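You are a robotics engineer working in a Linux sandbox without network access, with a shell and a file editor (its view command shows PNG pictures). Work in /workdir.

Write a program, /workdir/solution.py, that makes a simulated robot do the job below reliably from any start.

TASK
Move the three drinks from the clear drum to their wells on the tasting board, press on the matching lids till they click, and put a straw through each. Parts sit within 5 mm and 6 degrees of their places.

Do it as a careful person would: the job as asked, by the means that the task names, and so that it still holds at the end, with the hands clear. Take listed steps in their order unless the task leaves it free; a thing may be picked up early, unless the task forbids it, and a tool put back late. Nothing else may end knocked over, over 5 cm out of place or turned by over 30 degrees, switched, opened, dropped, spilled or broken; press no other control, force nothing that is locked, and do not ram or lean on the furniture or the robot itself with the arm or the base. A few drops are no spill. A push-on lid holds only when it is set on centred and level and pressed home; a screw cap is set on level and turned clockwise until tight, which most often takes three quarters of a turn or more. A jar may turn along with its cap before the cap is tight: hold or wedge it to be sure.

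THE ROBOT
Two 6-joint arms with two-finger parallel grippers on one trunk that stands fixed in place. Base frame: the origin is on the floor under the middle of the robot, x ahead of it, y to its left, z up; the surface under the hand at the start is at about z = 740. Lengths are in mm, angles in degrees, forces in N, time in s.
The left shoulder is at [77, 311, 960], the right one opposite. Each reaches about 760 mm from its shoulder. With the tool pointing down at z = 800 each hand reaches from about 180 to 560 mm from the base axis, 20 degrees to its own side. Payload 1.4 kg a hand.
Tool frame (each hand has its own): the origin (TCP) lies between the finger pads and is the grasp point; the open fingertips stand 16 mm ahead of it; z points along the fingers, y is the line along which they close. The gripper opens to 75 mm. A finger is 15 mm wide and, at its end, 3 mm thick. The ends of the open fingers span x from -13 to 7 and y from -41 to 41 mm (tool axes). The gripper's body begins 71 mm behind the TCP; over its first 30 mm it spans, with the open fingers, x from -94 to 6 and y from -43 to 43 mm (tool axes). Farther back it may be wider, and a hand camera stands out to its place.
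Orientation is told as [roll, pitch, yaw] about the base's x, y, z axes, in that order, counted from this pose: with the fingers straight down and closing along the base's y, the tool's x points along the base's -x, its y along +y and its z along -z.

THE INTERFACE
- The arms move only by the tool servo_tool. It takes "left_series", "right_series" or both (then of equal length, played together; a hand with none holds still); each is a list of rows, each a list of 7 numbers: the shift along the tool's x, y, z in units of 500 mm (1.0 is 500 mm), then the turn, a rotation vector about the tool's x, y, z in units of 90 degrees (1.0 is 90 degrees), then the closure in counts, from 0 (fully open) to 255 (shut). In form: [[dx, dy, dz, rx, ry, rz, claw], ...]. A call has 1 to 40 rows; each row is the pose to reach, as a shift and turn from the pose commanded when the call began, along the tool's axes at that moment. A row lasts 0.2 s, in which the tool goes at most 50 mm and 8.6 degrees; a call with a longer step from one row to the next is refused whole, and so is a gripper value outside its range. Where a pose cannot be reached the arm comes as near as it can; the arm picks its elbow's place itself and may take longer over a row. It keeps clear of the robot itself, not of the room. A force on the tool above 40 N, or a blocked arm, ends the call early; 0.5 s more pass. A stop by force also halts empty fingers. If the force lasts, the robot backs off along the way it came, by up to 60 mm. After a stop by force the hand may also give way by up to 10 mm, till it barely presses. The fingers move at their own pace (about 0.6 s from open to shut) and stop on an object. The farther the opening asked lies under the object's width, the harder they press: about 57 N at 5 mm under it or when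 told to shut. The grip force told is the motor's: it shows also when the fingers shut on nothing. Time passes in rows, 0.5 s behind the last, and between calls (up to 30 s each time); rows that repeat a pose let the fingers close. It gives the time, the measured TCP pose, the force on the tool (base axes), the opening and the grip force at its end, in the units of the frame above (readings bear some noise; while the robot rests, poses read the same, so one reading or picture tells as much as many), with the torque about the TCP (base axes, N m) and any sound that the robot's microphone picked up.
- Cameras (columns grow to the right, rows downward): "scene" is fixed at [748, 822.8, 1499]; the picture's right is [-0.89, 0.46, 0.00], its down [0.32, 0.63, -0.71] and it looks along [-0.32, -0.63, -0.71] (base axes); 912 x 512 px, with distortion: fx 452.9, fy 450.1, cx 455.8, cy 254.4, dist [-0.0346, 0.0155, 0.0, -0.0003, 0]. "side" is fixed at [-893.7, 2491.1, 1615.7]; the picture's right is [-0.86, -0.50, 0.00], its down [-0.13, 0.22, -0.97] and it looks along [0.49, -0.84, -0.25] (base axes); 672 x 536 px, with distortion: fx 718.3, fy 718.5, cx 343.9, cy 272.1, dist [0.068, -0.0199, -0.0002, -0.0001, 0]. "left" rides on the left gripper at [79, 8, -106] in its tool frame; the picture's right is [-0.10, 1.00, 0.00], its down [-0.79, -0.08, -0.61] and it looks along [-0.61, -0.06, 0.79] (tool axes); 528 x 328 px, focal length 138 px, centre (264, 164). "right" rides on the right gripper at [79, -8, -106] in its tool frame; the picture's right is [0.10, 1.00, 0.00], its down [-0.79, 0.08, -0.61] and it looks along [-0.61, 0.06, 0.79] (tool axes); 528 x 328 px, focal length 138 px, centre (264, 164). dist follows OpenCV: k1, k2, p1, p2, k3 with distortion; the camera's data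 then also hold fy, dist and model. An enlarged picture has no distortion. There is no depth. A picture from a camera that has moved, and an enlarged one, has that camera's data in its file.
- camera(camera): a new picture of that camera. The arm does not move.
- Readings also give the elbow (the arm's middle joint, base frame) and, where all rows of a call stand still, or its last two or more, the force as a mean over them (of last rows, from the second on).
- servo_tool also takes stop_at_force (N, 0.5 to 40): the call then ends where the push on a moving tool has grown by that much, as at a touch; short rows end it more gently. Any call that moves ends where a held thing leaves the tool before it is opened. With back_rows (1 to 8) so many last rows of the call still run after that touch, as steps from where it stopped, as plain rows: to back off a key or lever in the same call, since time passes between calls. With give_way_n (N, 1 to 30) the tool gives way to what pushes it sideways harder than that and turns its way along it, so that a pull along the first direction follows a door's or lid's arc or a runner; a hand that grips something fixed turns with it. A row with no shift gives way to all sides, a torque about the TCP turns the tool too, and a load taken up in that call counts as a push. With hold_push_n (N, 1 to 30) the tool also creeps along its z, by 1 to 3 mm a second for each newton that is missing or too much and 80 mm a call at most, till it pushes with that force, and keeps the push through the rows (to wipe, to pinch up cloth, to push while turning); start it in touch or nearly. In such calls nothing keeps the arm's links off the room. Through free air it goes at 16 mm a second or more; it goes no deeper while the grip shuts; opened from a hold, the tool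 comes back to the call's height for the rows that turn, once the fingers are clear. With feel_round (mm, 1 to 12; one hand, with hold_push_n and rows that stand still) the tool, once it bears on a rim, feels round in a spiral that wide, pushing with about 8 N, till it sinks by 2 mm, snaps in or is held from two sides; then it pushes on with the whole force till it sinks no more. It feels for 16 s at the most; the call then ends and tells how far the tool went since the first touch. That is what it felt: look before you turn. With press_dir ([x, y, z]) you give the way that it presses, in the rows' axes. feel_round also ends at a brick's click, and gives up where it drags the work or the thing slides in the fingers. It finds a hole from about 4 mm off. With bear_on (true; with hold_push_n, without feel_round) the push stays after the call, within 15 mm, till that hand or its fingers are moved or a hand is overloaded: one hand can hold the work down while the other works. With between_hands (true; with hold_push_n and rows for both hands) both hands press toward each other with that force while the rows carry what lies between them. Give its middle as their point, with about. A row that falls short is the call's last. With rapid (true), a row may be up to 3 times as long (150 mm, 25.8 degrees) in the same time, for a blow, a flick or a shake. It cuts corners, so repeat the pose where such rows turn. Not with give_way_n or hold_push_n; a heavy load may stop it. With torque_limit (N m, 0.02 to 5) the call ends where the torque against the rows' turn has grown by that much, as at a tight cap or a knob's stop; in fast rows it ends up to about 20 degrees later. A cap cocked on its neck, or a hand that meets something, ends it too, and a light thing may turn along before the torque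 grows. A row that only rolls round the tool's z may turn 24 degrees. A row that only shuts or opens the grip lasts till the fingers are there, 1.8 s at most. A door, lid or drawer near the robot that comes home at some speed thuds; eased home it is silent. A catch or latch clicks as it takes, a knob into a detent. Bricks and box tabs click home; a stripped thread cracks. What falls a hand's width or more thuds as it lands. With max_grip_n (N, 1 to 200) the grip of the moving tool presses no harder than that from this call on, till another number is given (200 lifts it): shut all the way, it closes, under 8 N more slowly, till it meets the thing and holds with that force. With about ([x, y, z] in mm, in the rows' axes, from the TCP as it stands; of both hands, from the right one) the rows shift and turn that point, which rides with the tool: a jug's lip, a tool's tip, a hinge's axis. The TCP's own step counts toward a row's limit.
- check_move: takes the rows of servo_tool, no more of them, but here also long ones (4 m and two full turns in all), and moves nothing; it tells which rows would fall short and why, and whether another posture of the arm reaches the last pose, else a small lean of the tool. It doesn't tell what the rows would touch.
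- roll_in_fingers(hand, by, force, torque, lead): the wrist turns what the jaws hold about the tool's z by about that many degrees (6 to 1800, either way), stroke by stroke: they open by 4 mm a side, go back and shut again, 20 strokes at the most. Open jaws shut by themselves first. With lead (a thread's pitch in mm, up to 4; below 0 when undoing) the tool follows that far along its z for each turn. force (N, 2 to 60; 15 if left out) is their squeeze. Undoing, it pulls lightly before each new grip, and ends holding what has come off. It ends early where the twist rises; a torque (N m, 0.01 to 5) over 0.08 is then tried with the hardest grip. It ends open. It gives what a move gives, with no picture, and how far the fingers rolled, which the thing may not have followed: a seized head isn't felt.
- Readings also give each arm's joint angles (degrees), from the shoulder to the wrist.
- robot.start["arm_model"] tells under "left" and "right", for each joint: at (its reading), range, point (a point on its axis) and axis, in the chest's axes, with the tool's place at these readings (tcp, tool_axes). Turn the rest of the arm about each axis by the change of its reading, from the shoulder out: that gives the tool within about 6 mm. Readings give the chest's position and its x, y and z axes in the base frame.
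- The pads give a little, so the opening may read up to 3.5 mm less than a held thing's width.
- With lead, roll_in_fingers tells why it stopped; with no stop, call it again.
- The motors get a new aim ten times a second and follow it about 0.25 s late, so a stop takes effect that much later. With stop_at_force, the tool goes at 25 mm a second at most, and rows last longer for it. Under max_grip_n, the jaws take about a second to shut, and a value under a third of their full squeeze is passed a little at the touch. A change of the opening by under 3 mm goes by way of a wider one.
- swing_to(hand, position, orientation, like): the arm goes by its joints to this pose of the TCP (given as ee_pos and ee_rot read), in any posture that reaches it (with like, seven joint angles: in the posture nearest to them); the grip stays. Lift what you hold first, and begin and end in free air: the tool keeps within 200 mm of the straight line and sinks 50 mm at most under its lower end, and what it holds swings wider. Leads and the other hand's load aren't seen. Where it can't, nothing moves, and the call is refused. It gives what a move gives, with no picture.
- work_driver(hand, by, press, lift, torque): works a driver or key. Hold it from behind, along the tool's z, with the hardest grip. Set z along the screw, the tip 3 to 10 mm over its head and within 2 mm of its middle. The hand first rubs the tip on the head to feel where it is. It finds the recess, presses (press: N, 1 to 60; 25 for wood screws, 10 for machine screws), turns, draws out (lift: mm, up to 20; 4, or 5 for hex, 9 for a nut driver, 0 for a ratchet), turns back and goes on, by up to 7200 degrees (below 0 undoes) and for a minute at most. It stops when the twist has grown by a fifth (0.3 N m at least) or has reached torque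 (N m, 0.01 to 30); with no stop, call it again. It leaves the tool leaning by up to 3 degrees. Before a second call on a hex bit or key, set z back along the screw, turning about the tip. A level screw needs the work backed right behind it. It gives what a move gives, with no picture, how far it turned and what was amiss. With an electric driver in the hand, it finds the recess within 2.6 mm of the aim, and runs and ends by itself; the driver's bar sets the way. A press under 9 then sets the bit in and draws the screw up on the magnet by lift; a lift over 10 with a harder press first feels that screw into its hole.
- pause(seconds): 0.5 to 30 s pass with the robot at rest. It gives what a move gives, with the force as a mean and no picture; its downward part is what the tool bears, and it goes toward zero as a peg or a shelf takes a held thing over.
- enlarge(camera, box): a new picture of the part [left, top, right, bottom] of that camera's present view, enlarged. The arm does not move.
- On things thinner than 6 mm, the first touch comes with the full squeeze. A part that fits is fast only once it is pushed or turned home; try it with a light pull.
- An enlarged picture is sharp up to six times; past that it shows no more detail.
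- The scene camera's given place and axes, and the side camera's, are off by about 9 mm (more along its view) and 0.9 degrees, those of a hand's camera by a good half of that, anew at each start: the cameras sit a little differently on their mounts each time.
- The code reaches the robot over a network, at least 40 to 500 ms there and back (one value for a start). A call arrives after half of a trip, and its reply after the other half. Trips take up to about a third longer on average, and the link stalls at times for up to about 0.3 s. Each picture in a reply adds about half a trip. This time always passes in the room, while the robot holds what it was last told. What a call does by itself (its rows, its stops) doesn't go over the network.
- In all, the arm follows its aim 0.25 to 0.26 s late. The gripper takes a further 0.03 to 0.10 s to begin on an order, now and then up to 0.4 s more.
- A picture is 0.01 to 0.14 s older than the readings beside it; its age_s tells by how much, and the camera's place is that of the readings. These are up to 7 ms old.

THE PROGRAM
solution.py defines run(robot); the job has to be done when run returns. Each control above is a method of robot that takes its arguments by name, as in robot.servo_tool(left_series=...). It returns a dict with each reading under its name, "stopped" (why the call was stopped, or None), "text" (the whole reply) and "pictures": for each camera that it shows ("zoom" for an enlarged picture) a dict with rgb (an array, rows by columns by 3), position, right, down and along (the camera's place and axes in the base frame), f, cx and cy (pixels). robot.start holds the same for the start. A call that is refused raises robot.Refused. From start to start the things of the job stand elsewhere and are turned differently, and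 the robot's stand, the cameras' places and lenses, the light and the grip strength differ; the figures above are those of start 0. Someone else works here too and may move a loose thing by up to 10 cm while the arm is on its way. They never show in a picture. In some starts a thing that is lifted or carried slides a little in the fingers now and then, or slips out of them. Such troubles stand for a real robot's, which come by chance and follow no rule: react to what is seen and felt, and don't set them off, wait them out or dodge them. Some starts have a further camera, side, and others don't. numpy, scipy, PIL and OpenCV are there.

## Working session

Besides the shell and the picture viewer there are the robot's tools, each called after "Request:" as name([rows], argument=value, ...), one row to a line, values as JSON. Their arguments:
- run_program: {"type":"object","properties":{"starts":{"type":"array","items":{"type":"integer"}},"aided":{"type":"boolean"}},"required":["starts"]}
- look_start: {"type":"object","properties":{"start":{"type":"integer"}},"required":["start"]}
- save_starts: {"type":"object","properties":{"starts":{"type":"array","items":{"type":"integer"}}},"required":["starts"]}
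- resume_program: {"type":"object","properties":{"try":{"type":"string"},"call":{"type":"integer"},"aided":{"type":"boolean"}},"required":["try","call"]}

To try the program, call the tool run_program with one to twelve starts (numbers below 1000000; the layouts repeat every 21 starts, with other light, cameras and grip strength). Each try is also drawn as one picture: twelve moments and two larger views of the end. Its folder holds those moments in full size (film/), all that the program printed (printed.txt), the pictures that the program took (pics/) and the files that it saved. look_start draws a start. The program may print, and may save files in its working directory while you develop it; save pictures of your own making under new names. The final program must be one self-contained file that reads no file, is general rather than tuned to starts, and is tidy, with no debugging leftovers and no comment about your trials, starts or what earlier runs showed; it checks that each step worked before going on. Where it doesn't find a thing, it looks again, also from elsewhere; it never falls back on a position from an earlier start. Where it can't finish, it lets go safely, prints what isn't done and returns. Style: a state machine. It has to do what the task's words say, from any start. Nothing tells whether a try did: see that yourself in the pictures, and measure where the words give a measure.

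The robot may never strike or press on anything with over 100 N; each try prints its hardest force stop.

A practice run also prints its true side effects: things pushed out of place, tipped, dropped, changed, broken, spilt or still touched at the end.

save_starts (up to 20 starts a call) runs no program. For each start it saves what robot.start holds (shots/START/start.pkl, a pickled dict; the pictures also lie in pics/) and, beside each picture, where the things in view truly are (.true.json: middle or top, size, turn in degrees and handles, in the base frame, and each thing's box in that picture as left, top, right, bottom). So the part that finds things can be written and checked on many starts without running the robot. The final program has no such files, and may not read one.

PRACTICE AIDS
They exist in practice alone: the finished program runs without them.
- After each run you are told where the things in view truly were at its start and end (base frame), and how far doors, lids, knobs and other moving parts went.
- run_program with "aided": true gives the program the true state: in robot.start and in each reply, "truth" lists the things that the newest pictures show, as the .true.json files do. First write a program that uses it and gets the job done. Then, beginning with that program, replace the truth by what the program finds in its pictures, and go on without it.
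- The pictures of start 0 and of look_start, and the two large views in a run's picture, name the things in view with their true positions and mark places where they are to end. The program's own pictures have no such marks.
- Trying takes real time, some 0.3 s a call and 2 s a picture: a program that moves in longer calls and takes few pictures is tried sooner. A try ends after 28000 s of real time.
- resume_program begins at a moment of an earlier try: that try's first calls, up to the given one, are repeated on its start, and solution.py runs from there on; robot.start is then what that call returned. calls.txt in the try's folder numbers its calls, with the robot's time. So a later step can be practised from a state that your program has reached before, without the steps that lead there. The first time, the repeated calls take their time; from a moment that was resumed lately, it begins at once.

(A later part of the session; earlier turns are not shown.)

```bash
cd /workdir && ls && wc -l src/*.py dev/*.py && cat build.sh sum.sh && cat src/p1_base.py
```

```text
__pycache__
build.sh
dev
mont.py
pics
runs
shots
solution.py
src
start0
sum.sh
   208 src/p1_base.py
   196 src/p2_view.py
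   182 src/p3_arm.py
   256 src/p4_scene.py
   162 src/p5_plan.py
   223 src/p6_job.py
    12 dev/a1.py
    11 dev/a10.py
    15 dev/a2.py
    13 dev/a3.py
     6 dev/a4.py
    33 dev/a5.py
    16 dev/a6.py
    15 dev/a7.py
    12 dev/a8.py
    29 dev/a9.py
    15 dev/b1.py
     9 dev/b2.py
     9 dev/b3.py
    19 dev/c1.py
    43 dev/core0.py
    18 dev/e1.py
    32 dev/e2.py
    25 dev/e3.py
    14 dev/e4.py
    33 dev/e5.py
    11 dev/e6.py
     8 dev/ed.py
    34 dev/ef.py
    15 dev/g1.py
    16 dev/hooks.py
    26 dev/kin.py
    21 dev/kin0.py
    43 dev/pl1.py
     9 dev/pl2.py
    12 dev/s1.py
    22 dev/s2.py
    52 dev/t1.py
    44 dev/t2.py
    64 dev/trace.py
    15 dev/u.py
    14 dev/w1.py
    28 dev/x1.py
    21 dev/x2.py
  2061 total
#!/bin/bash
cd /workdir
if [ "$1" = final ]; then cat src/p[1-6]*.py | grep -v '#DEV' > solution.py; else cat src/p[1-6]*.py dev/trace.py > solution.py; fi
python3 -m py_compile solution.py && wc -l solution.py
#!/bin/bash
for d in /workdir/runs/$1_*; do echo "== $(basename $d): $(grep -c . $d/trace.txt) lines; $(grep '^REACH' $d/trace.txt | sed -E 's/.* ([a-z]+)->([a-z])[a-z]* (.)[a-z]* tilt ([0-9]+).*cost ([0-9.]+) final (.).*/\1-\2 \3\4 \5\6/' | sed 's/T$//; s/F$/*/; s/cup-/c/; s/lid-/l/; s/straw-/s/' | tr '\n' '|')"
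grep -E 'TEXT|PRINT' $d/trace.txt | grep -v 'heard: snap$' | cut -c1-260; done
"""Sets up the tasting board: cups into their wells, lids pressed on, a straw through each.

Lengths are in mm, angles in degrees, forces in N. A pose is a 4 x 4 matrix.
"""
import collections
import itertools

import cv2
import numpy as np
from scipy.ndimage import gaussian_filter1d

TABLE = 740.0
COLOURS = ("red", "orange", "green")
DRINKS = dict(zip(COLOURS, ("cola", "orange", "lime")))
SIDES = {"left": 1, "right": -1}
UP = np.array([0.0, 0.0, 1.0])

# Sizes of the parts. A part's frame has its origin in the middle of its underside.
BOARD_HALF, BOARD_TOP, WELL_FLOOR = (135.0, 50.0), 30.0, 8.0
WELLS = {colour: np.array([85.0 * (k - 1), 8.0, WELL_FLOOR]) for k, colour in enumerate(COLOURS)}
BLOCK_HALF, BLOCK_TOP = (70.0, 25.0), 50.0
BLOCK_HOLES = [np.array([x, 0.0, 6.0]) for x in (-45.0, 0.0, 45.0)]
CUP_TOP, LID_TOP, LID_FLANGE, STRAW_LENGTH = 86.0, 20.0, 7.5, 140.0
LID_SEAT, STRAW_SEAT = 81.0, 4.0
DRUM_FLOOR, DRUM_RADIUS, DRUM_LOW, DRUM_HIGH = 14.0, 122.5, 50.0, 125.0
LEAFLET_HALF, LEAFLET_LENGTH, LEAFLET_LEAN = 210.0, 297.0, 27.0
WALLS = np.array([370.0, 420.0])  # beside and behind the table, in the frame of the straws' block
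FULL_OPENING = 75.0
WANDER = np.array([0.8, 0.8, 0.8, 0.2, 0.2, 0.2])


# ---------------------------------------------------------------- geometry

def rotation(vector):
    return cv2.Rodrigues(np.radians(np.asarray(vector, float)))[0]


def turn_of(matrix):
    """The rotation vector of a rotation or a pose."""
    m = matrix[:3, :3]
    axis = np.array([m[2, 1] - m[1, 2], m[0, 2] - m[2, 0], m[1, 0] - m[0, 1]]) / 2
    sine = np.linalg.norm(axis)
    return axis * np.degrees(np.arctan2(sine, (np.trace(m) - 1) / 2)) / max(sine, 1e-12)


def pose(place=(0, 0, 0), turn=(0, 0, 0)):
    out = np.eye(4)
    out[:3, :3], out[:3, 3] = rotation(turn), place
    return out


def inverse(a):
    out = np.eye(4)
    out[:3, :3], out[:3, 3] = a[:3, :3].T, -a[:3, :3].T @ a[:3, 3]
    return out


def carry(a, points):
    """The points of frame a, given in the frame that a stands in."""
    return np.asarray(points) @ a[:3, :3].T + a[:3, 3]


def shifted(a, by):
    out = a.copy()
    out[:3, 3] += by
    return out


def lean_of(a):
    """The angle between a frame's z axis and the vertical."""
    return float(np.degrees(np.arccos(np.clip(a[2, 2], -1, 1))))


def tool_pose(place, yaw, tilt, point=(0, 0, 0)):
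    """The tool with its own point at a place, its fingers tilted outward and closing level."""
    out = pose(turn=(0, 0, yaw)) @ pose(turn=(0, 180 - tilt, 0))
    return shifted(out, np.asarray(place) - carry(out, point))


def ramp(values, zero, one):
    return np.clip((values - zero) / (one - zero), 0, 1)


def wrap(angle):
    return (angle + 180) % 360 - 180


def grid(*ticks):
    return np.array(list(itertools.product(*ticks)), float)


def level_offsets(reach, step):
    ticks = np.arange(-round(reach / step), round(reach / step) + 1) * step
    offsets = grid(ticks, ticks, [0])
    return offsets[np.linalg.norm(offsets, axis=1) <= reach + step / 2]


def circles(*rings, count=64):
    """Points on circles round the z axis, each given as (radius, height)."""
    angle = np.linspace(0, 2 * np.pi, count, endpoint=False)
    return np.vstack([np.c_[r * np.cos(angle), r * np.sin(angle), np.full(count, z)] for r, z in rings])


def box_points(half, top):
    return grid(np.linspace(-half[0], half[0], 12), (-half[1], half[1]), (0, top))


def corner_gap(*excess):
    """Signed distance to a solid, from the signed distances to its faces."""
    excess = np.array(excess)
    return np.linalg.norm(np.maximum(excess, 0), axis=0) + np.minimum(excess.max(0), 0)


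def box_gap(p, half, top):
    return corner_gap(abs(p[..., 0]) - half[0], abs(p[..., 1]) - half[1], abs(p[..., 2] - top / 2) - top / 2)


def cone_gap(p, radii, heights):
    return corner_gap(np.hypot(p[..., 0], p[..., 1]) - np.interp(p[..., 2], heights, radii),
                      np.maximum(heights[0] - p[..., 2], p[..., 2] - heights[1]))


def drum_gap(p):
    wall = abs(np.hypot(p[..., 0], p[..., 1]) - DRUM_RADIUS) - 3
    return np.minimum.reduce([cone_gap(p, (128, 128), (0, DRUM_FLOOR)),
                              corner_gap(wall, p[..., 2] - DRUM_LOW),
                              corner_gap(wall, p[..., 2] - DRUM_HIGH, -p[..., 0] - 5)])


def leaflet_gap(p):
    q = p @ rotation((0, LEAFLET_LEAN, 0))
    return corner_gap(-q[..., 0], abs(q[..., 1]) - LEAFLET_HALF, q[..., 2] - LEAFLET_LENGTH, p[..., 0] - 195)


# For each kind of thing: the signed distance to it, and its convex parts with their hues.
GAPS = {
    "board": lambda p: box_gap(p, BOARD_HALF, BOARD_TOP),
    "block": lambda p: box_gap(p, BLOCK_HALF, BLOCK_TOP),
    "cup": lambda p: cone_gap(p, (21, 30), (0, CUP_TOP)),
    "lid": lambda p: np.minimum(cone_gap(p, (32.5, 32.5), (0, LID_FLANGE)), cone_gap(p, (16.7, 16.7), (0, LID_TOP))),
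    "straw": lambda p: cone_gap(p, (3.5, 3.5), (0, STRAW_LENGTH)),
    "drum": drum_gap,
    "leaflet": leaflet_gap,
}
PARTS = {
    "board": [(circles((32, BOARD_TOP - WELL_FLOOR)) + WELLS[c], c) for c in COLOURS]
             + [(box_points(BOARD_HALF, BOARD_TOP), "wood")],
    "block": [(box_points(BLOCK_HALF, BLOCK_TOP), "wood")],
    "cup": [(circles((24.3, 33.4), (28.4, 75.7)), None)],
    "lid": [(circles((32.5, 0), (32.5, 5.4), (31, LID_FLANGE)), None),
            (circles((16.8, LID_FLANGE), (16.7, LID_TOP)), None)],
    "straw": [(circles((3.5, 0), (3.5, STRAW_LENGTH), count=16), "black")],
}
# Points that show a hue (weight above 0) or lack it (below 0) from any side, and the turns to try.
PRINTS = {"red": [(183, 88), (397, 41), (318, 72), (181, 208), (305, 226), (263, 42)],
          "green": [(240, 107), (321, 41), (373, 92), (242, 228), (381, 225), (186, 42)],
          "wood": [(211, 98), (345, 82), (211, 218), (342, 226), (75, 115), (200, 245)]}
MARKS = {
    "board": [(circles((28.5, BOARD_TOP - WELL_FLOOR), count=6) + WELLS[c], c, 0.4) for c in ("red", "green")]
             + [(grid((-126, -42, 42, 126), (-41, 41), [BOARD_TOP]), "wood", 0.5),
                (grid((-100, 0, 100), (-75, 75), [15]), "wood", -0.5)],
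    "block": [(grid((-62, -22, 22, 62), (-18, 18), [45]), "wood", 0.6),
              (np.vstack([grid((-45, 45), (-55, 55), [25]), grid((-100, 100), [0], [25])]), "wood", -0.6),
              (grid((-45, 0, 45), [0], (90, 130)), "grey", 0.5),
              (grid((-67, -22, 22, 67), [0], [120]), "grey", -0.5)],
    "cup": [(circles((24, 42), (26, 68), count=10), None, 1.3), (circles((46, 55), count=10), None, -1.3)],
    "lid": [(circles((12, LID_TOP), (28, 6), (29, 4), count=10), None, 1), (circles((41, 3), count=10), None, -1)],
    "straw": [(grid([0], [0], (70, 100, 130)), "grey", 1), (circles((14, 110), count=6), "grey", -1)],
    "drum": [(circles((127, 6), count=40), "grey", 2), (circles((141, 2), (112, DRUM_FLOOR), count=40), "grey", -2)],
    "leaflet": [(np.array([(0, LEAFLET_HALF - u, LEAFLET_LENGTH - v) for u, v in spots]) @ rotation((0, -LEAFLET_LEAN, 0)),
                 hue, 0.4) for hue, spots in PRINTS.items()],
}
TURNS = {"board": np.arange(0, 360, 6), "block": np.arange(-180, 0, 7.5), "leaflet": np.arange(-75, 76, 3)}
# The height at which a loose part is gripped, and the point of the tool that goes there.
GRIP_HEIGHT = {"cup": CUP_TOP, "lid": 15.0, "straw": 127.0}
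GRIP_POINT = {"cup": (-4, 0, -6), "lid": (2, 0, 10), "straw": (-1, 0, 4)}


def fingertip(opening, side):
    """The corners of a finger's end, in the tool's frame."""
    corners = [(6.5, 14, 2.6), (5.9, 15.4, 2.6), (4.5, 16, 2.6), (-5, 16, 2.6), (-6.5, 15, 2.6), (6.5, -8, 6.6), (-26, -8, 5.7)]
    return np.array([(x, side * (opening / 2 + y), z) for x, z, thick in corners for y in (0.1, thick)])


def hand_balls(opening, hand):
    """Balls (x, y, z, radius) that fill the hand, in the tool's frame. The last four are its camera."""
    balls = []
    for z in (14.5, 9, 3, -3, -10, -18, -27, -37, -48, -60):
        radius = np.interp(z, (-52, -8, 16), (12, 3.3, 1.3))
        back = np.interp(z, (-48, -36, -24, -8, 16), (-96, -59, -42, -26, -6.5))
        for x in np.linspace(back + radius, 6.5 - radius, 3 if z > 5 else 5):
            balls += [(x, side * (opening / 2 + radius), z, radius) for side in (-1, 1)]
    balls += [(x, y, -81, 18) for x in (-79, -56, -32, -9) for y in (-36, -12, 12, 36)]
    balls += [(-45, 0, z, 33) for z in (-115, -145, -175)]
    balls += [(-70, -43, -170, 42), (-95, 0, -170, 42), (-70, 43, -170, 42)]
    return np.array(balls + [(0, 0, -120, 14), (28, 0, -120, 14), (56, 5 * hand, -120, 14), (88, 9 * hand, -120, 20)])


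class Thing:
    """A thing of the scene. Its pose is kept in the world, or in the tool that holds it."""

    def __init__(self, kind, name, colour=None):
        self.kind, self.name, self.colour = kind, name, colour
        self.parts = [(points, hue or colour) for points, hue in PARTS.get(kind, [])]
        self.marks = [(points, hue or colour, weight) for points, hue, weight in MARKS.get(kind, [])]
        self.pivot = UP * GRIP_HEIGHT.get(kind, 0)
        self.anchor = None
        self.holder = None
```

```bash
cd /workdir && cat src/p2_view.py src/p3_arm.py
```

```text
# ---------------------------------------------------------------- pictures

CELL = 4.0


def white_of(rgb):
    """The colour of the light surfaces that fill most of a wide picture."""
    pixels = rgb[::3, ::3].reshape(-1, 3).astype(np.float32)
    high = pixels.max(1)
    pale = pixels[(pixels.min(1) > 0.55 * high) & (high < 250) & (high > 70)]
    if len(pale) < 100:
        return np.full(3, 200, np.float32)
    return np.median(pale[pale.sum(1) >= np.percentile(pale.sum(1), 60)], axis=0)


def sample(image, spots):
    """The image's values at picture coordinates of any shape."""
    x = np.clip(spots[..., 0] - 0.5, 0, image.shape[1] - 1.001)
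    y = np.clip(spots[..., 1] - 0.5, 0, image.shape[0] - 1.001)
    i, j = y.astype(int), x.astype(int)
    a, b = (y - i, x - j) if image.ndim == 2 else ((y - i)[..., None], (x - j)[..., None])
    return ((1 - a) * ((1 - b) * image[i, j] + b * image[i, j + 1])
            + a * ((1 - b) * image[i + 1, j] + b * image[i + 1, j + 1]))


class View:
    """One picture, with a map for each hue that tells how well each pixel fits it."""

    def __init__(self, camera, picture, balls):
        self.camera, self.stance, self.balls = camera, camera.stance(), balls
        self.focal, self.centre = picture["f"], np.array([picture["cx"], picture["cy"]])
        self.rgb = np.asarray(picture["rgb"], np.float32) / camera.white
        self.light = self.rgb ** 1.8
        self.size = np.array(self.rgb.shape[1::-1])
        hue, saturation, value = cv2.split(cv2.cvtColor(cv2.GaussianBlur(self.rgb, (0, 0), 0.7), cv2.COLOR_RGB2HSV))
        hue = (hue + 90) % 360 - 90
        coloured = ramp(saturation * value, 0.04, 0.09)
        wood = ramp(saturation, 0.25, 0.42) * ramp(abs(hue - 35), 21, 14) * ramp(saturation * value, 0.08, 0.16)
        self.maps = {
            "red": ramp(saturation, 0.18, 0.42) * ramp(abs(hue), 22, 14) * coloured,
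            "green": ramp(saturation, 0.12, 0.35) * ramp(abs(hue - 125), 62, 42) * coloured,
            "orange": wood * (0.4 + 0.6 * ramp(saturation, 0.58, 0.82) * ramp(value, 0.4, 0.62)),
            "wood": wood,
            "black": ramp(value, 0.42, 0.14),
            "grey": ramp(value, 0.75, 0.4),
        }

    def project(self, points):
        """Picture coordinates of points given in the camera's frame."""
        return points[..., :2] / np.maximum(points[..., 2:], 1) * self.focal + self.centre

    def shows(self, spots, margin=2):
        return np.all((spots > margin) & (spots < self.size - margin), axis=-1)

    def votes(self, thing, origin, size, turns, taken):
        """How well the thing's marks fit on a grid of places that begins at origin, for each turn."""
        back = inverse(self.stance())
        lens = np.array([(self.focal, 0, self.centre[0] - 0.5), (0, self.focal, self.centre[1] - 0.5), (0, 0, 1)])
        out = np.zeros((len(turns), *size), np.float32)
        for points, hue, weight in thing.marks:
            image = self.maps[hue].copy()
            for corners, other in taken:
                corners = carry(back, corners)
                if (other == hue or {other, hue} == {"wood", "orange"}) and corners[:, 2].min() > 20:
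                    cv2.fillConvexPoly(image, cv2.convexHull(self.project(corners).astype(np.int32)), 0)
            image *= weight / len(points)
            for layer, turn in zip(out, turns):
                for point in carry(back, carry(pose(origin, UP * turn), points)):
                    warp = lens @ np.c_[back[:3, 1] * CELL, back[:3, 0] * CELL, point]
                    layer += cv2.warpPerspective(image, warp, size[::-1], flags=cv2.INTER_LINEAR | cv2.WARP_INVERSE_MAP)
        return np.maximum(out, 0)


class Outline:
    """Points on the edges that a thing shows in a view, with their outward normals."""

    def __init__(self, view, thing, seen_as):
        self.view, self.seen_as = view, seen_as
        pieces = [piece for piece in (self._piece(points, hue) for points, hue in thing.parts) if piece]
        self.points, self.normals, self.hues = np.zeros((0, 3)), np.zeros((0, 2)), np.zeros(0, "U8")
        for points, normals, hue, hull in pieces:
            spots = view.project(carry(seen_as, points))
            keep = np.ones(len(points), bool)
            for _, _, other_hue, other in pieces:
                if other is not hull and other_hue == hue:
                    keep &= [cv2.pointPolygonTest(other, tuple(spot), True) < -1.5 for spot in spots.tolist()]
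            self.points = np.vstack([self.points, points[keep]])
            self.normals = np.vstack([self.normals, normals[keep]])
            self.hues = np.r_[self.hues, np.full(keep.sum(), hue)]
        self.scale = view.focal / max(np.median(carry(seen_as, self.points)[:, 2]), 40) if pieces else 1.0

    def _piece(self, points, hue, count=90):
        points = points[carry(self.seen_as, points)[:, 2] > 20]
        if len(points) < 4:
            return None
        spots = self.view.project(carry(self.seen_as, points)).astype(np.float32)
        order = cv2.convexHull(spots, returnPoints=False)[:, 0]
        corners, hull = points[order], spots[order]
        sides, runs = np.roll(corners, -1, 0) - corners, np.roll(hull, -1, 0) - hull
        ends = np.r_[0, np.cumsum(np.linalg.norm(sides, axis=1) ** 0.75)]
        along = np.interp((np.arange(count) + 0.5) / count * ends[-1], ends, np.arange(len(ends)))
        side = along.astype(int)
        normals = np.c_[runs[side, 1], -runs[side, 0]] / (np.linalg.norm(runs[side], axis=1)[:, None] + 1e-9)
        return corners[side] + sides[side] * (along - side)[:, None], normals, hue, hull

    def keep(self, which):
        self.points, self.normals, self.hues = self.points[which], self.normals[which], self.hues[which]

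    def spots(self, shifts=np.zeros(3)):
        """Where the points lie in the picture, after each of the shifts along the camera's axes."""
        return self.view.project(carry(self.seen_as, self.points) + shifts[..., None, :])

    def _fits(self, spots):
        """How well the pixels at spots (..., point, 2) fit their points' hues."""
        out = np.zeros(spots.shape[:-1])
        for hue in set(self.hues):
            out[..., self.hues == hue] = sample(self.view.maps[hue], spots[..., self.hues == hue, :])
        return out

    def scores(self, shifts, width):
        """For each shift, how clearly the thing's hue lies inside the outline and not outside."""
        if not len(self.points):
            return np.zeros(len(shifts))
        spots, step = self.spots(shifts), self.normals * max(width * self.scale, 1.3)
        return ((self._fits(spots - step) - self._fits(spots + step)) * self.view.shows(spots)).mean(-1)

    def edges(self, shift, span):
        """The edge found near each point, within span pixels, and whether there is one."""
        steps = np.arange(-span - 3, span + 3.1, 0.25)
        rows = np.arange(len(self.points))
        lines = self.spots(shift) + steps[:, None, None] * self.normals
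        fall = -4 * gaussian_filter1d(self._fits(lines), 3, axis=0, order=1, mode="nearest")
        rough = np.argmax(fall * np.maximum(1 - 0.6 * (steps / span) ** 2, 0)[:, None], axis=0)
        colours = sample(self.view.light, lines) @ np.array([[0.3, 0.3, 0.1], [0.59, -0.3, 0.1], [0.11, 0, -0.2]])
        change = colours[np.minimum(rough + 6, len(steps) - 1), rows] - colours[np.maximum(rough - 6, 0), rows]
        slope = (gaussian_filter1d(colours, 2.5, axis=0, order=1, mode="nearest") * change).sum(-1)
        slope *= abs(steps[:, None] - steps[rough]) <= 2.25
        weight = np.maximum(slope - 0.7 * slope.max(0), 0) + 1e-12
        found = self.spots(shift) + self.normals * (steps @ weight / weight.sum(0))[:, None]
        return found, (fall[rough, rows] > 0.05) & self.view.shows(found, 3)


# ---------------------------------------------------------------- estimation

class Belief:
    """A joint Gaussian over named blocks of numbers: poses of things, errors of arms and cameras."""

    def __init__(self):
        self.mean, self.cov, self.slots = np.zeros(0), np.zeros((0, 0)), {}

    def reset(self, key, spread):
        if key not in self.slots:
            self.slots[key] = len(self.mean) + np.arange(len(spread))
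            self.mean, self.cov = np.pad(self.mean, (0, len(spread))), np.pad(self.cov, (0, len(spread)))
        self.fade(key, 0, spread)

    def fade(self, key, keep, spread):
        """Keeps a share of what is known about a block and adds fresh doubt."""
        slot = self.slots[key]
        self.mean[slot] *= keep
        self.cov[slot] *= keep
        self.cov[:, slot] *= keep
        self.cov[slot, slot] += np.square(spread)

    def copy(self):
        return self.mean.copy(), self.cov.copy(), dict(self.slots)

    def restore(self, saved):
        self.mean, self.cov, self.slots = (part.copy() for part in saved)

    def get(self, key, mean=None):
        return (self.mean if mean is None else mean)[self.slots[key]]

    def pose(self, key, mean=None):
        values = self.get(key, mean)
        return pose(values[:3], values[3:])

    def slopes(self, function, mean, keys):
        """How the pose that function gives moves, as a twist in its outer frame, with these blocks."""
        back, out = inverse(function(mean)), np.zeros((6, len(mean)))
        for k in np.unique(np.concatenate([self.slots[key] for key in keys])):
            nudged = mean.copy()
            nudged[k] += 0.01
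            step = function(nudged) @ back
            out[:, k] = np.r_[step[:3, 3], step[2, 1], step[0, 2], step[1, 0]] / 0.01
        return out

    def updated(self, slopes, information, evidence):
        """Mean, covariance and surprise after a measurement of a twist, given in information form."""
        cross = self.cov @ slopes.T
        gain = np.linalg.inv(np.eye(6) + information @ slopes @ cross)
        pull = gain @ evidence
        cov = self.cov - cross @ gain @ information @ cross.T
        return self.mean + cross @ pull, (cov + cov.T) / 2, float(pull @ slopes @ cross @ pull)


# ---------------------------------------------------------------- arms

LINKS = np.array([(60, 300, 960), (20, 0, 0), (0, 0, 264), (-60, 0, 245), (0, 0, 74), (0, 0, 0), (44, 0, 166.3)])
AXES = np.eye(3)[[2, 1, 1, 1, 0, 2]]
LIMITS = np.array([(-140, -80, 28, -86, -80, -112), (140, 112, 168, 86, 80, 112)], float)
STIFFNESS = np.radians([80e3, 80e3, 80e3, 10e3, 10e3, 10e3])
# How far each joint's aim leads it when it moves down or up against its friction.
SLACK = np.array([(-0.4, -1.8, -1.25, -1.3, -1.0, -0.8), (0.4, 1.55, 0.9, 1.15, 1.0, 0.8)])
STICKING = np.array([0.08, 0.12, 0.4, 0.18, 0.1, 0.1])
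# How far a joint truly lies from its reading for each N m of weight on it.
SAG = np.array([0, 0.07, 0.2, 0.2, 0, 0])
MASSES = (0, 1.5, 1.0, 0.45, 0.4, 0.7)


class Trouble(Exception):
    """A step did not go as planned."""


def link_poses(side, joints):
    """The frames of the six joints and, last, of the tool."""
    out = [np.eye(4)]
    for link, turn in zip(LINKS * (1, side, 1), [*(AXES * np.asarray(joints)[:, None]), (0, 0, 0)]):
        out.append(out[-1] @ pose(link, turn))
    return np.array(out[1:])


def joints_for(side, tools):
    """The joint angles for tool poses; a pose out of reach gives an elbow angle beyond its limit."""
    wrist = tools[..., :3, 3] - tools[..., :3, :3] @ LINKS[6] - LINKS[0] * (1, side, 1)
    yaw = np.arctan2(wrist[..., 1], wrist[..., 0])
    cos, sin = np.cos(yaw)[..., None], np.sin(yaw)[..., None]
    out, across = cos * tools[..., 0, :] + sin * tools[..., 1, :], cos * tools[..., 1, :] - sin * tools[..., 0, :]
    pitch = np.arctan2(out[..., 2], tools[..., 2, 2]) % (2 * np.pi)
    offset, upper, fore, hand = np.linalg.norm(LINKS[1:5], axis=1)
    x = np.hypot(wrist[..., 0], wrist[..., 1]) - offset - hand * np.sin(pitch)
    z = wrist[..., 2] - hand * np.cos(pitch)
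    bend = np.arccos(np.clip((x * x + z * z - upper ** 2 - fore ** 2) / (2 * upper * fore), -1, 1))
    shoulder = np.arctan2(x, z) - np.arctan2(fore * np.sin(bend), upper + fore * np.cos(bend))
    elbow = bend - np.arctan2(LINKS[3, 0], LINKS[3, 2])
    return np.degrees(np.stack([yaw, shoulder, elbow, pitch - shoulder - elbow,
                                -np.arcsin(np.clip(across[..., 2], -1, 1)),
                                np.arctan2(across[..., 0], across[..., 1])], axis=-1))


def joint_room(joints):
    return np.minimum(joints - LIMITS[0], LIMITS[1] - joints).min(-1)


def levers(links, point):
    """How a point that rides on the arm moves for each radian of each joint."""
    return np.cross(np.einsum("kij,kj->ki", links[:6, :3, :3], AXES), point - links[:6, :3, 3])


def drag_of(joints):
    """How the joints' friction grows with the weight that they bear."""
    return np.array([1, np.clip(0.62 + 0.014 * joints[1], 0.4, 1.4), 1, 1, 1, 1])


class Arm:
    """Drives one soft arm and keeps the estimate of where its tool truly is."""

    def __init__(self, robot, name, belief):
        self.robot, self.name, self.side, self.belief = robot, name, SIDES[name], belief
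        spreads = {"base": [6, 6, 5, 0.3, 0.3, 0.3], "zero": [1.4] * 6, "sag": [0, 0.05, 0.1, 0.2, 0.2, 0],
                   "wander": WANDER}
        self.keys = [(name, part) for part in spreads]
        for part, spread in spreads.items():
            belief.reset((name, part), spread)
        self.joints = np.zeros(6)
        self.read(robot.start)
        self.aim, self.slack = self.joints.copy(), SLACK.copy()
        self.claw = 0.0
        self.weight = 0.0
        self.clicked = False

    def read(self, reply):
        roll, pitch, yaw = reply[self.name + "_ee_rot"]
        told = pose(reply[self.name + "_ee_pos"], (0, 0, yaw))
        for turn in ((0, pitch, 0), (roll, 0, 0), (0, 180, 0)):
            told = told @ pose(turn=turn)
        joints = joints_for(self.side, told)
        keep = np.exp(-0.02 - np.linalg.norm(joints - self.joints) / 25)
        self.belief.fade((self.name, "wander"), keep, WANDER * np.sqrt(1 - keep ** 2))
        self.joints, self.links = joints, link_poses(self.side, joints)
        middles = (self.links[:-1, :3, 3] + self.links[1:, :3, 3]) / 2
        self.load = -0.00981 * sum(mass * levers(self.links, middles[k])[:, 2] * (np.arange(6) <= k)
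                                   for k, mass in enumerate(MASSES))
        self.opening = reply[self.name + "_grip_width"]
        self.reply = reply

    def stance(self):
        """A function that gives, from the belief's mean, the true pose of the tool as it stands now."""
        joints, load = self.joints, self.load
        base, zero, sag, wander = self.keys

        def tool(mean=None):
            true = joints + self.belief.get(zero, mean) + (SAG + self.belief.get(sag, mean)) * load
            return self.belief.pose(base, mean) @ link_poses(self.side, true)[-1] @ self.belief.pose(wander, mean)
        return tool

    def tool(self):
        return self.stance()()

    def solve(self, tools):
        """The readings at which the tool truly stands at these poses."""
        back = inverse(self.belief.pose(self.keys[0]))
        return joints_for(self.side, back @ tools) - joints_for(self.side, back @ self.tool()) + self.joints

    def send(self, aims, **options):
        """Plays joint aims as rows, halving the steps that are too long for a row."""
        rows, waiting = [(self.aim, link_poses(self.side, self.aim)[-1])], list(aims)
        while waiting:
            tool = link_poses(self.side, waiting[0])[-1]
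            step = inverse(rows[-1][1]) @ tool
            if np.linalg.norm(step[:3, 3]) > 49 or np.linalg.norm(turn_of(step)) > 8.4:
                waiting.insert(0, (waiting[0] + rows[-1][0]) / 2)
            else:
                rows.append((waiting.pop(0), tool))
        for first in range(0, len(rows) - 1, 40):
            batch = rows[first + 1:first + 41]
            steps = [inverse(rows[first][1]) @ tool for _, tool in batch]
            series = [np.r_[step[:3, 3] / 500, turn_of(step) / 90, self.claw].tolist() for step in steps]
            self.read(self.robot.servo_tool(**{self.name + "_series": series}, **options))
            self.aim = batch[-1][0]
            self.clicked |= any(sound in self.reply["text"] for sound in ("click", "snap"))
            if self.reply["stopped"]:
                self.aim = self.joints
                raise Trouble(f"the {self.name} arm stopped: {self.reply['stopped']}")

    def bearing(self, force, point=(0, 0, 0)):
        """The lead of the aims at which the tool holds its load and pushes down with a force at a point."""
        reach = levers(self.links, carry(self.links[-1], point))[:, 2]
        return self.slack.mean(0) + reach * (self.weight - force) / STIFFNESS

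    def follow(self, path, free=True):
        """Takes the joints along a path of readings, leading each by its slack, and lets them rest unstrained."""
        aims, last, way, travel = [], self.joints, np.zeros(6), np.zeros(6)
        middle, half = self.bearing(0), (self.slack[1] - self.slack[0]) / 2
        for joints in path:
            step = np.where(abs(joints - last) > 0.05, joints - last, 0)
            travel = np.where(step * way < 0, 0, travel) + abs(step)
            way = np.where(step != 0, np.sign(step), way)
            if not aims:
                aims.append(last + middle + way * half * drag_of(last))
            last = last + step
            aims.append(last + middle + way * half * drag_of(last))
        self.send([*aims, aims[-1], aims[-1], last + middle])
        short = (last - self.joints) / drag_of(last)
        short *= np.where(short * way > 0.6 * travel, 1.0, 0.5) * free
        self.slack = np.clip(self.slack + short * [way < 0, way > 0], SLACK - 1.2, SLACK + 1.2)

    def glide(self, tool, free=True):
        """A straight, slow move."""
        start = self.tool()
        shift, turn = tool[:3, 3] - start[:3, 3], turn_of(inverse(start) @ tool)
        shares = np.linspace(0, 1, 2 + int(max(np.linalg.norm(shift) / 9, np.linalg.norm(turn) / 3)))[1:]
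        self.follow(self.solve(np.array([shifted(start @ pose(turn=k * turn), k * shift) for k in shares])), free)

    def nudge(self, tool, point, rise=1.0, free=True):
        """A short move of a point of the tool. Each joint sticks a little, so only those worth it move."""
        axes = np.einsum("kij,kj->ki", self.links[:6, :3, :3], AXES)
        effect = np.radians(np.c_[levers(self.links, carry(self.links[-1], point)) * (1, 1, rise), axes * (45, 45, 10)])
        wanted = (self.solve(tool) - self.joints) @ effect
        best = None
        for used in grid(*[(0, 1)] * 6):
            step = np.linalg.lstsq(effect.T * used, wanted, rcond=None)[0]
            cost = np.sum((step @ effect - wanted) ** 2) + np.sum((effect.T * used * (STICKING + 0.03 * abs(step))) ** 2)
            if used.any() and (best is None or cost < best[0]):
                best = cost, step
        count = 1 + int(abs(best[1]).max() / 1.5)
        self.follow([self.joints + best[1] * (k + 1) / count for k in range(count)], free)

    def press(self, force, point):
        """Pushes down on what a point of the tool already touches, and eases off again."""
        shares = [0.2, 0.4, 0.6, 0.8, 1, 1, 1, 1, 0.6, 0.3, 0]
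        self.send([self.joints + self.bearing(force * share, point) for share in shares])

    def grip(self, opening, force=200):
        self.claw = float(np.clip(255 * (1 - opening / FULL_OPENING), 0, 255))
        self.send([self.joints + self.bearing(0)] * (4 if opening else 8), max_grip_n=force)
```

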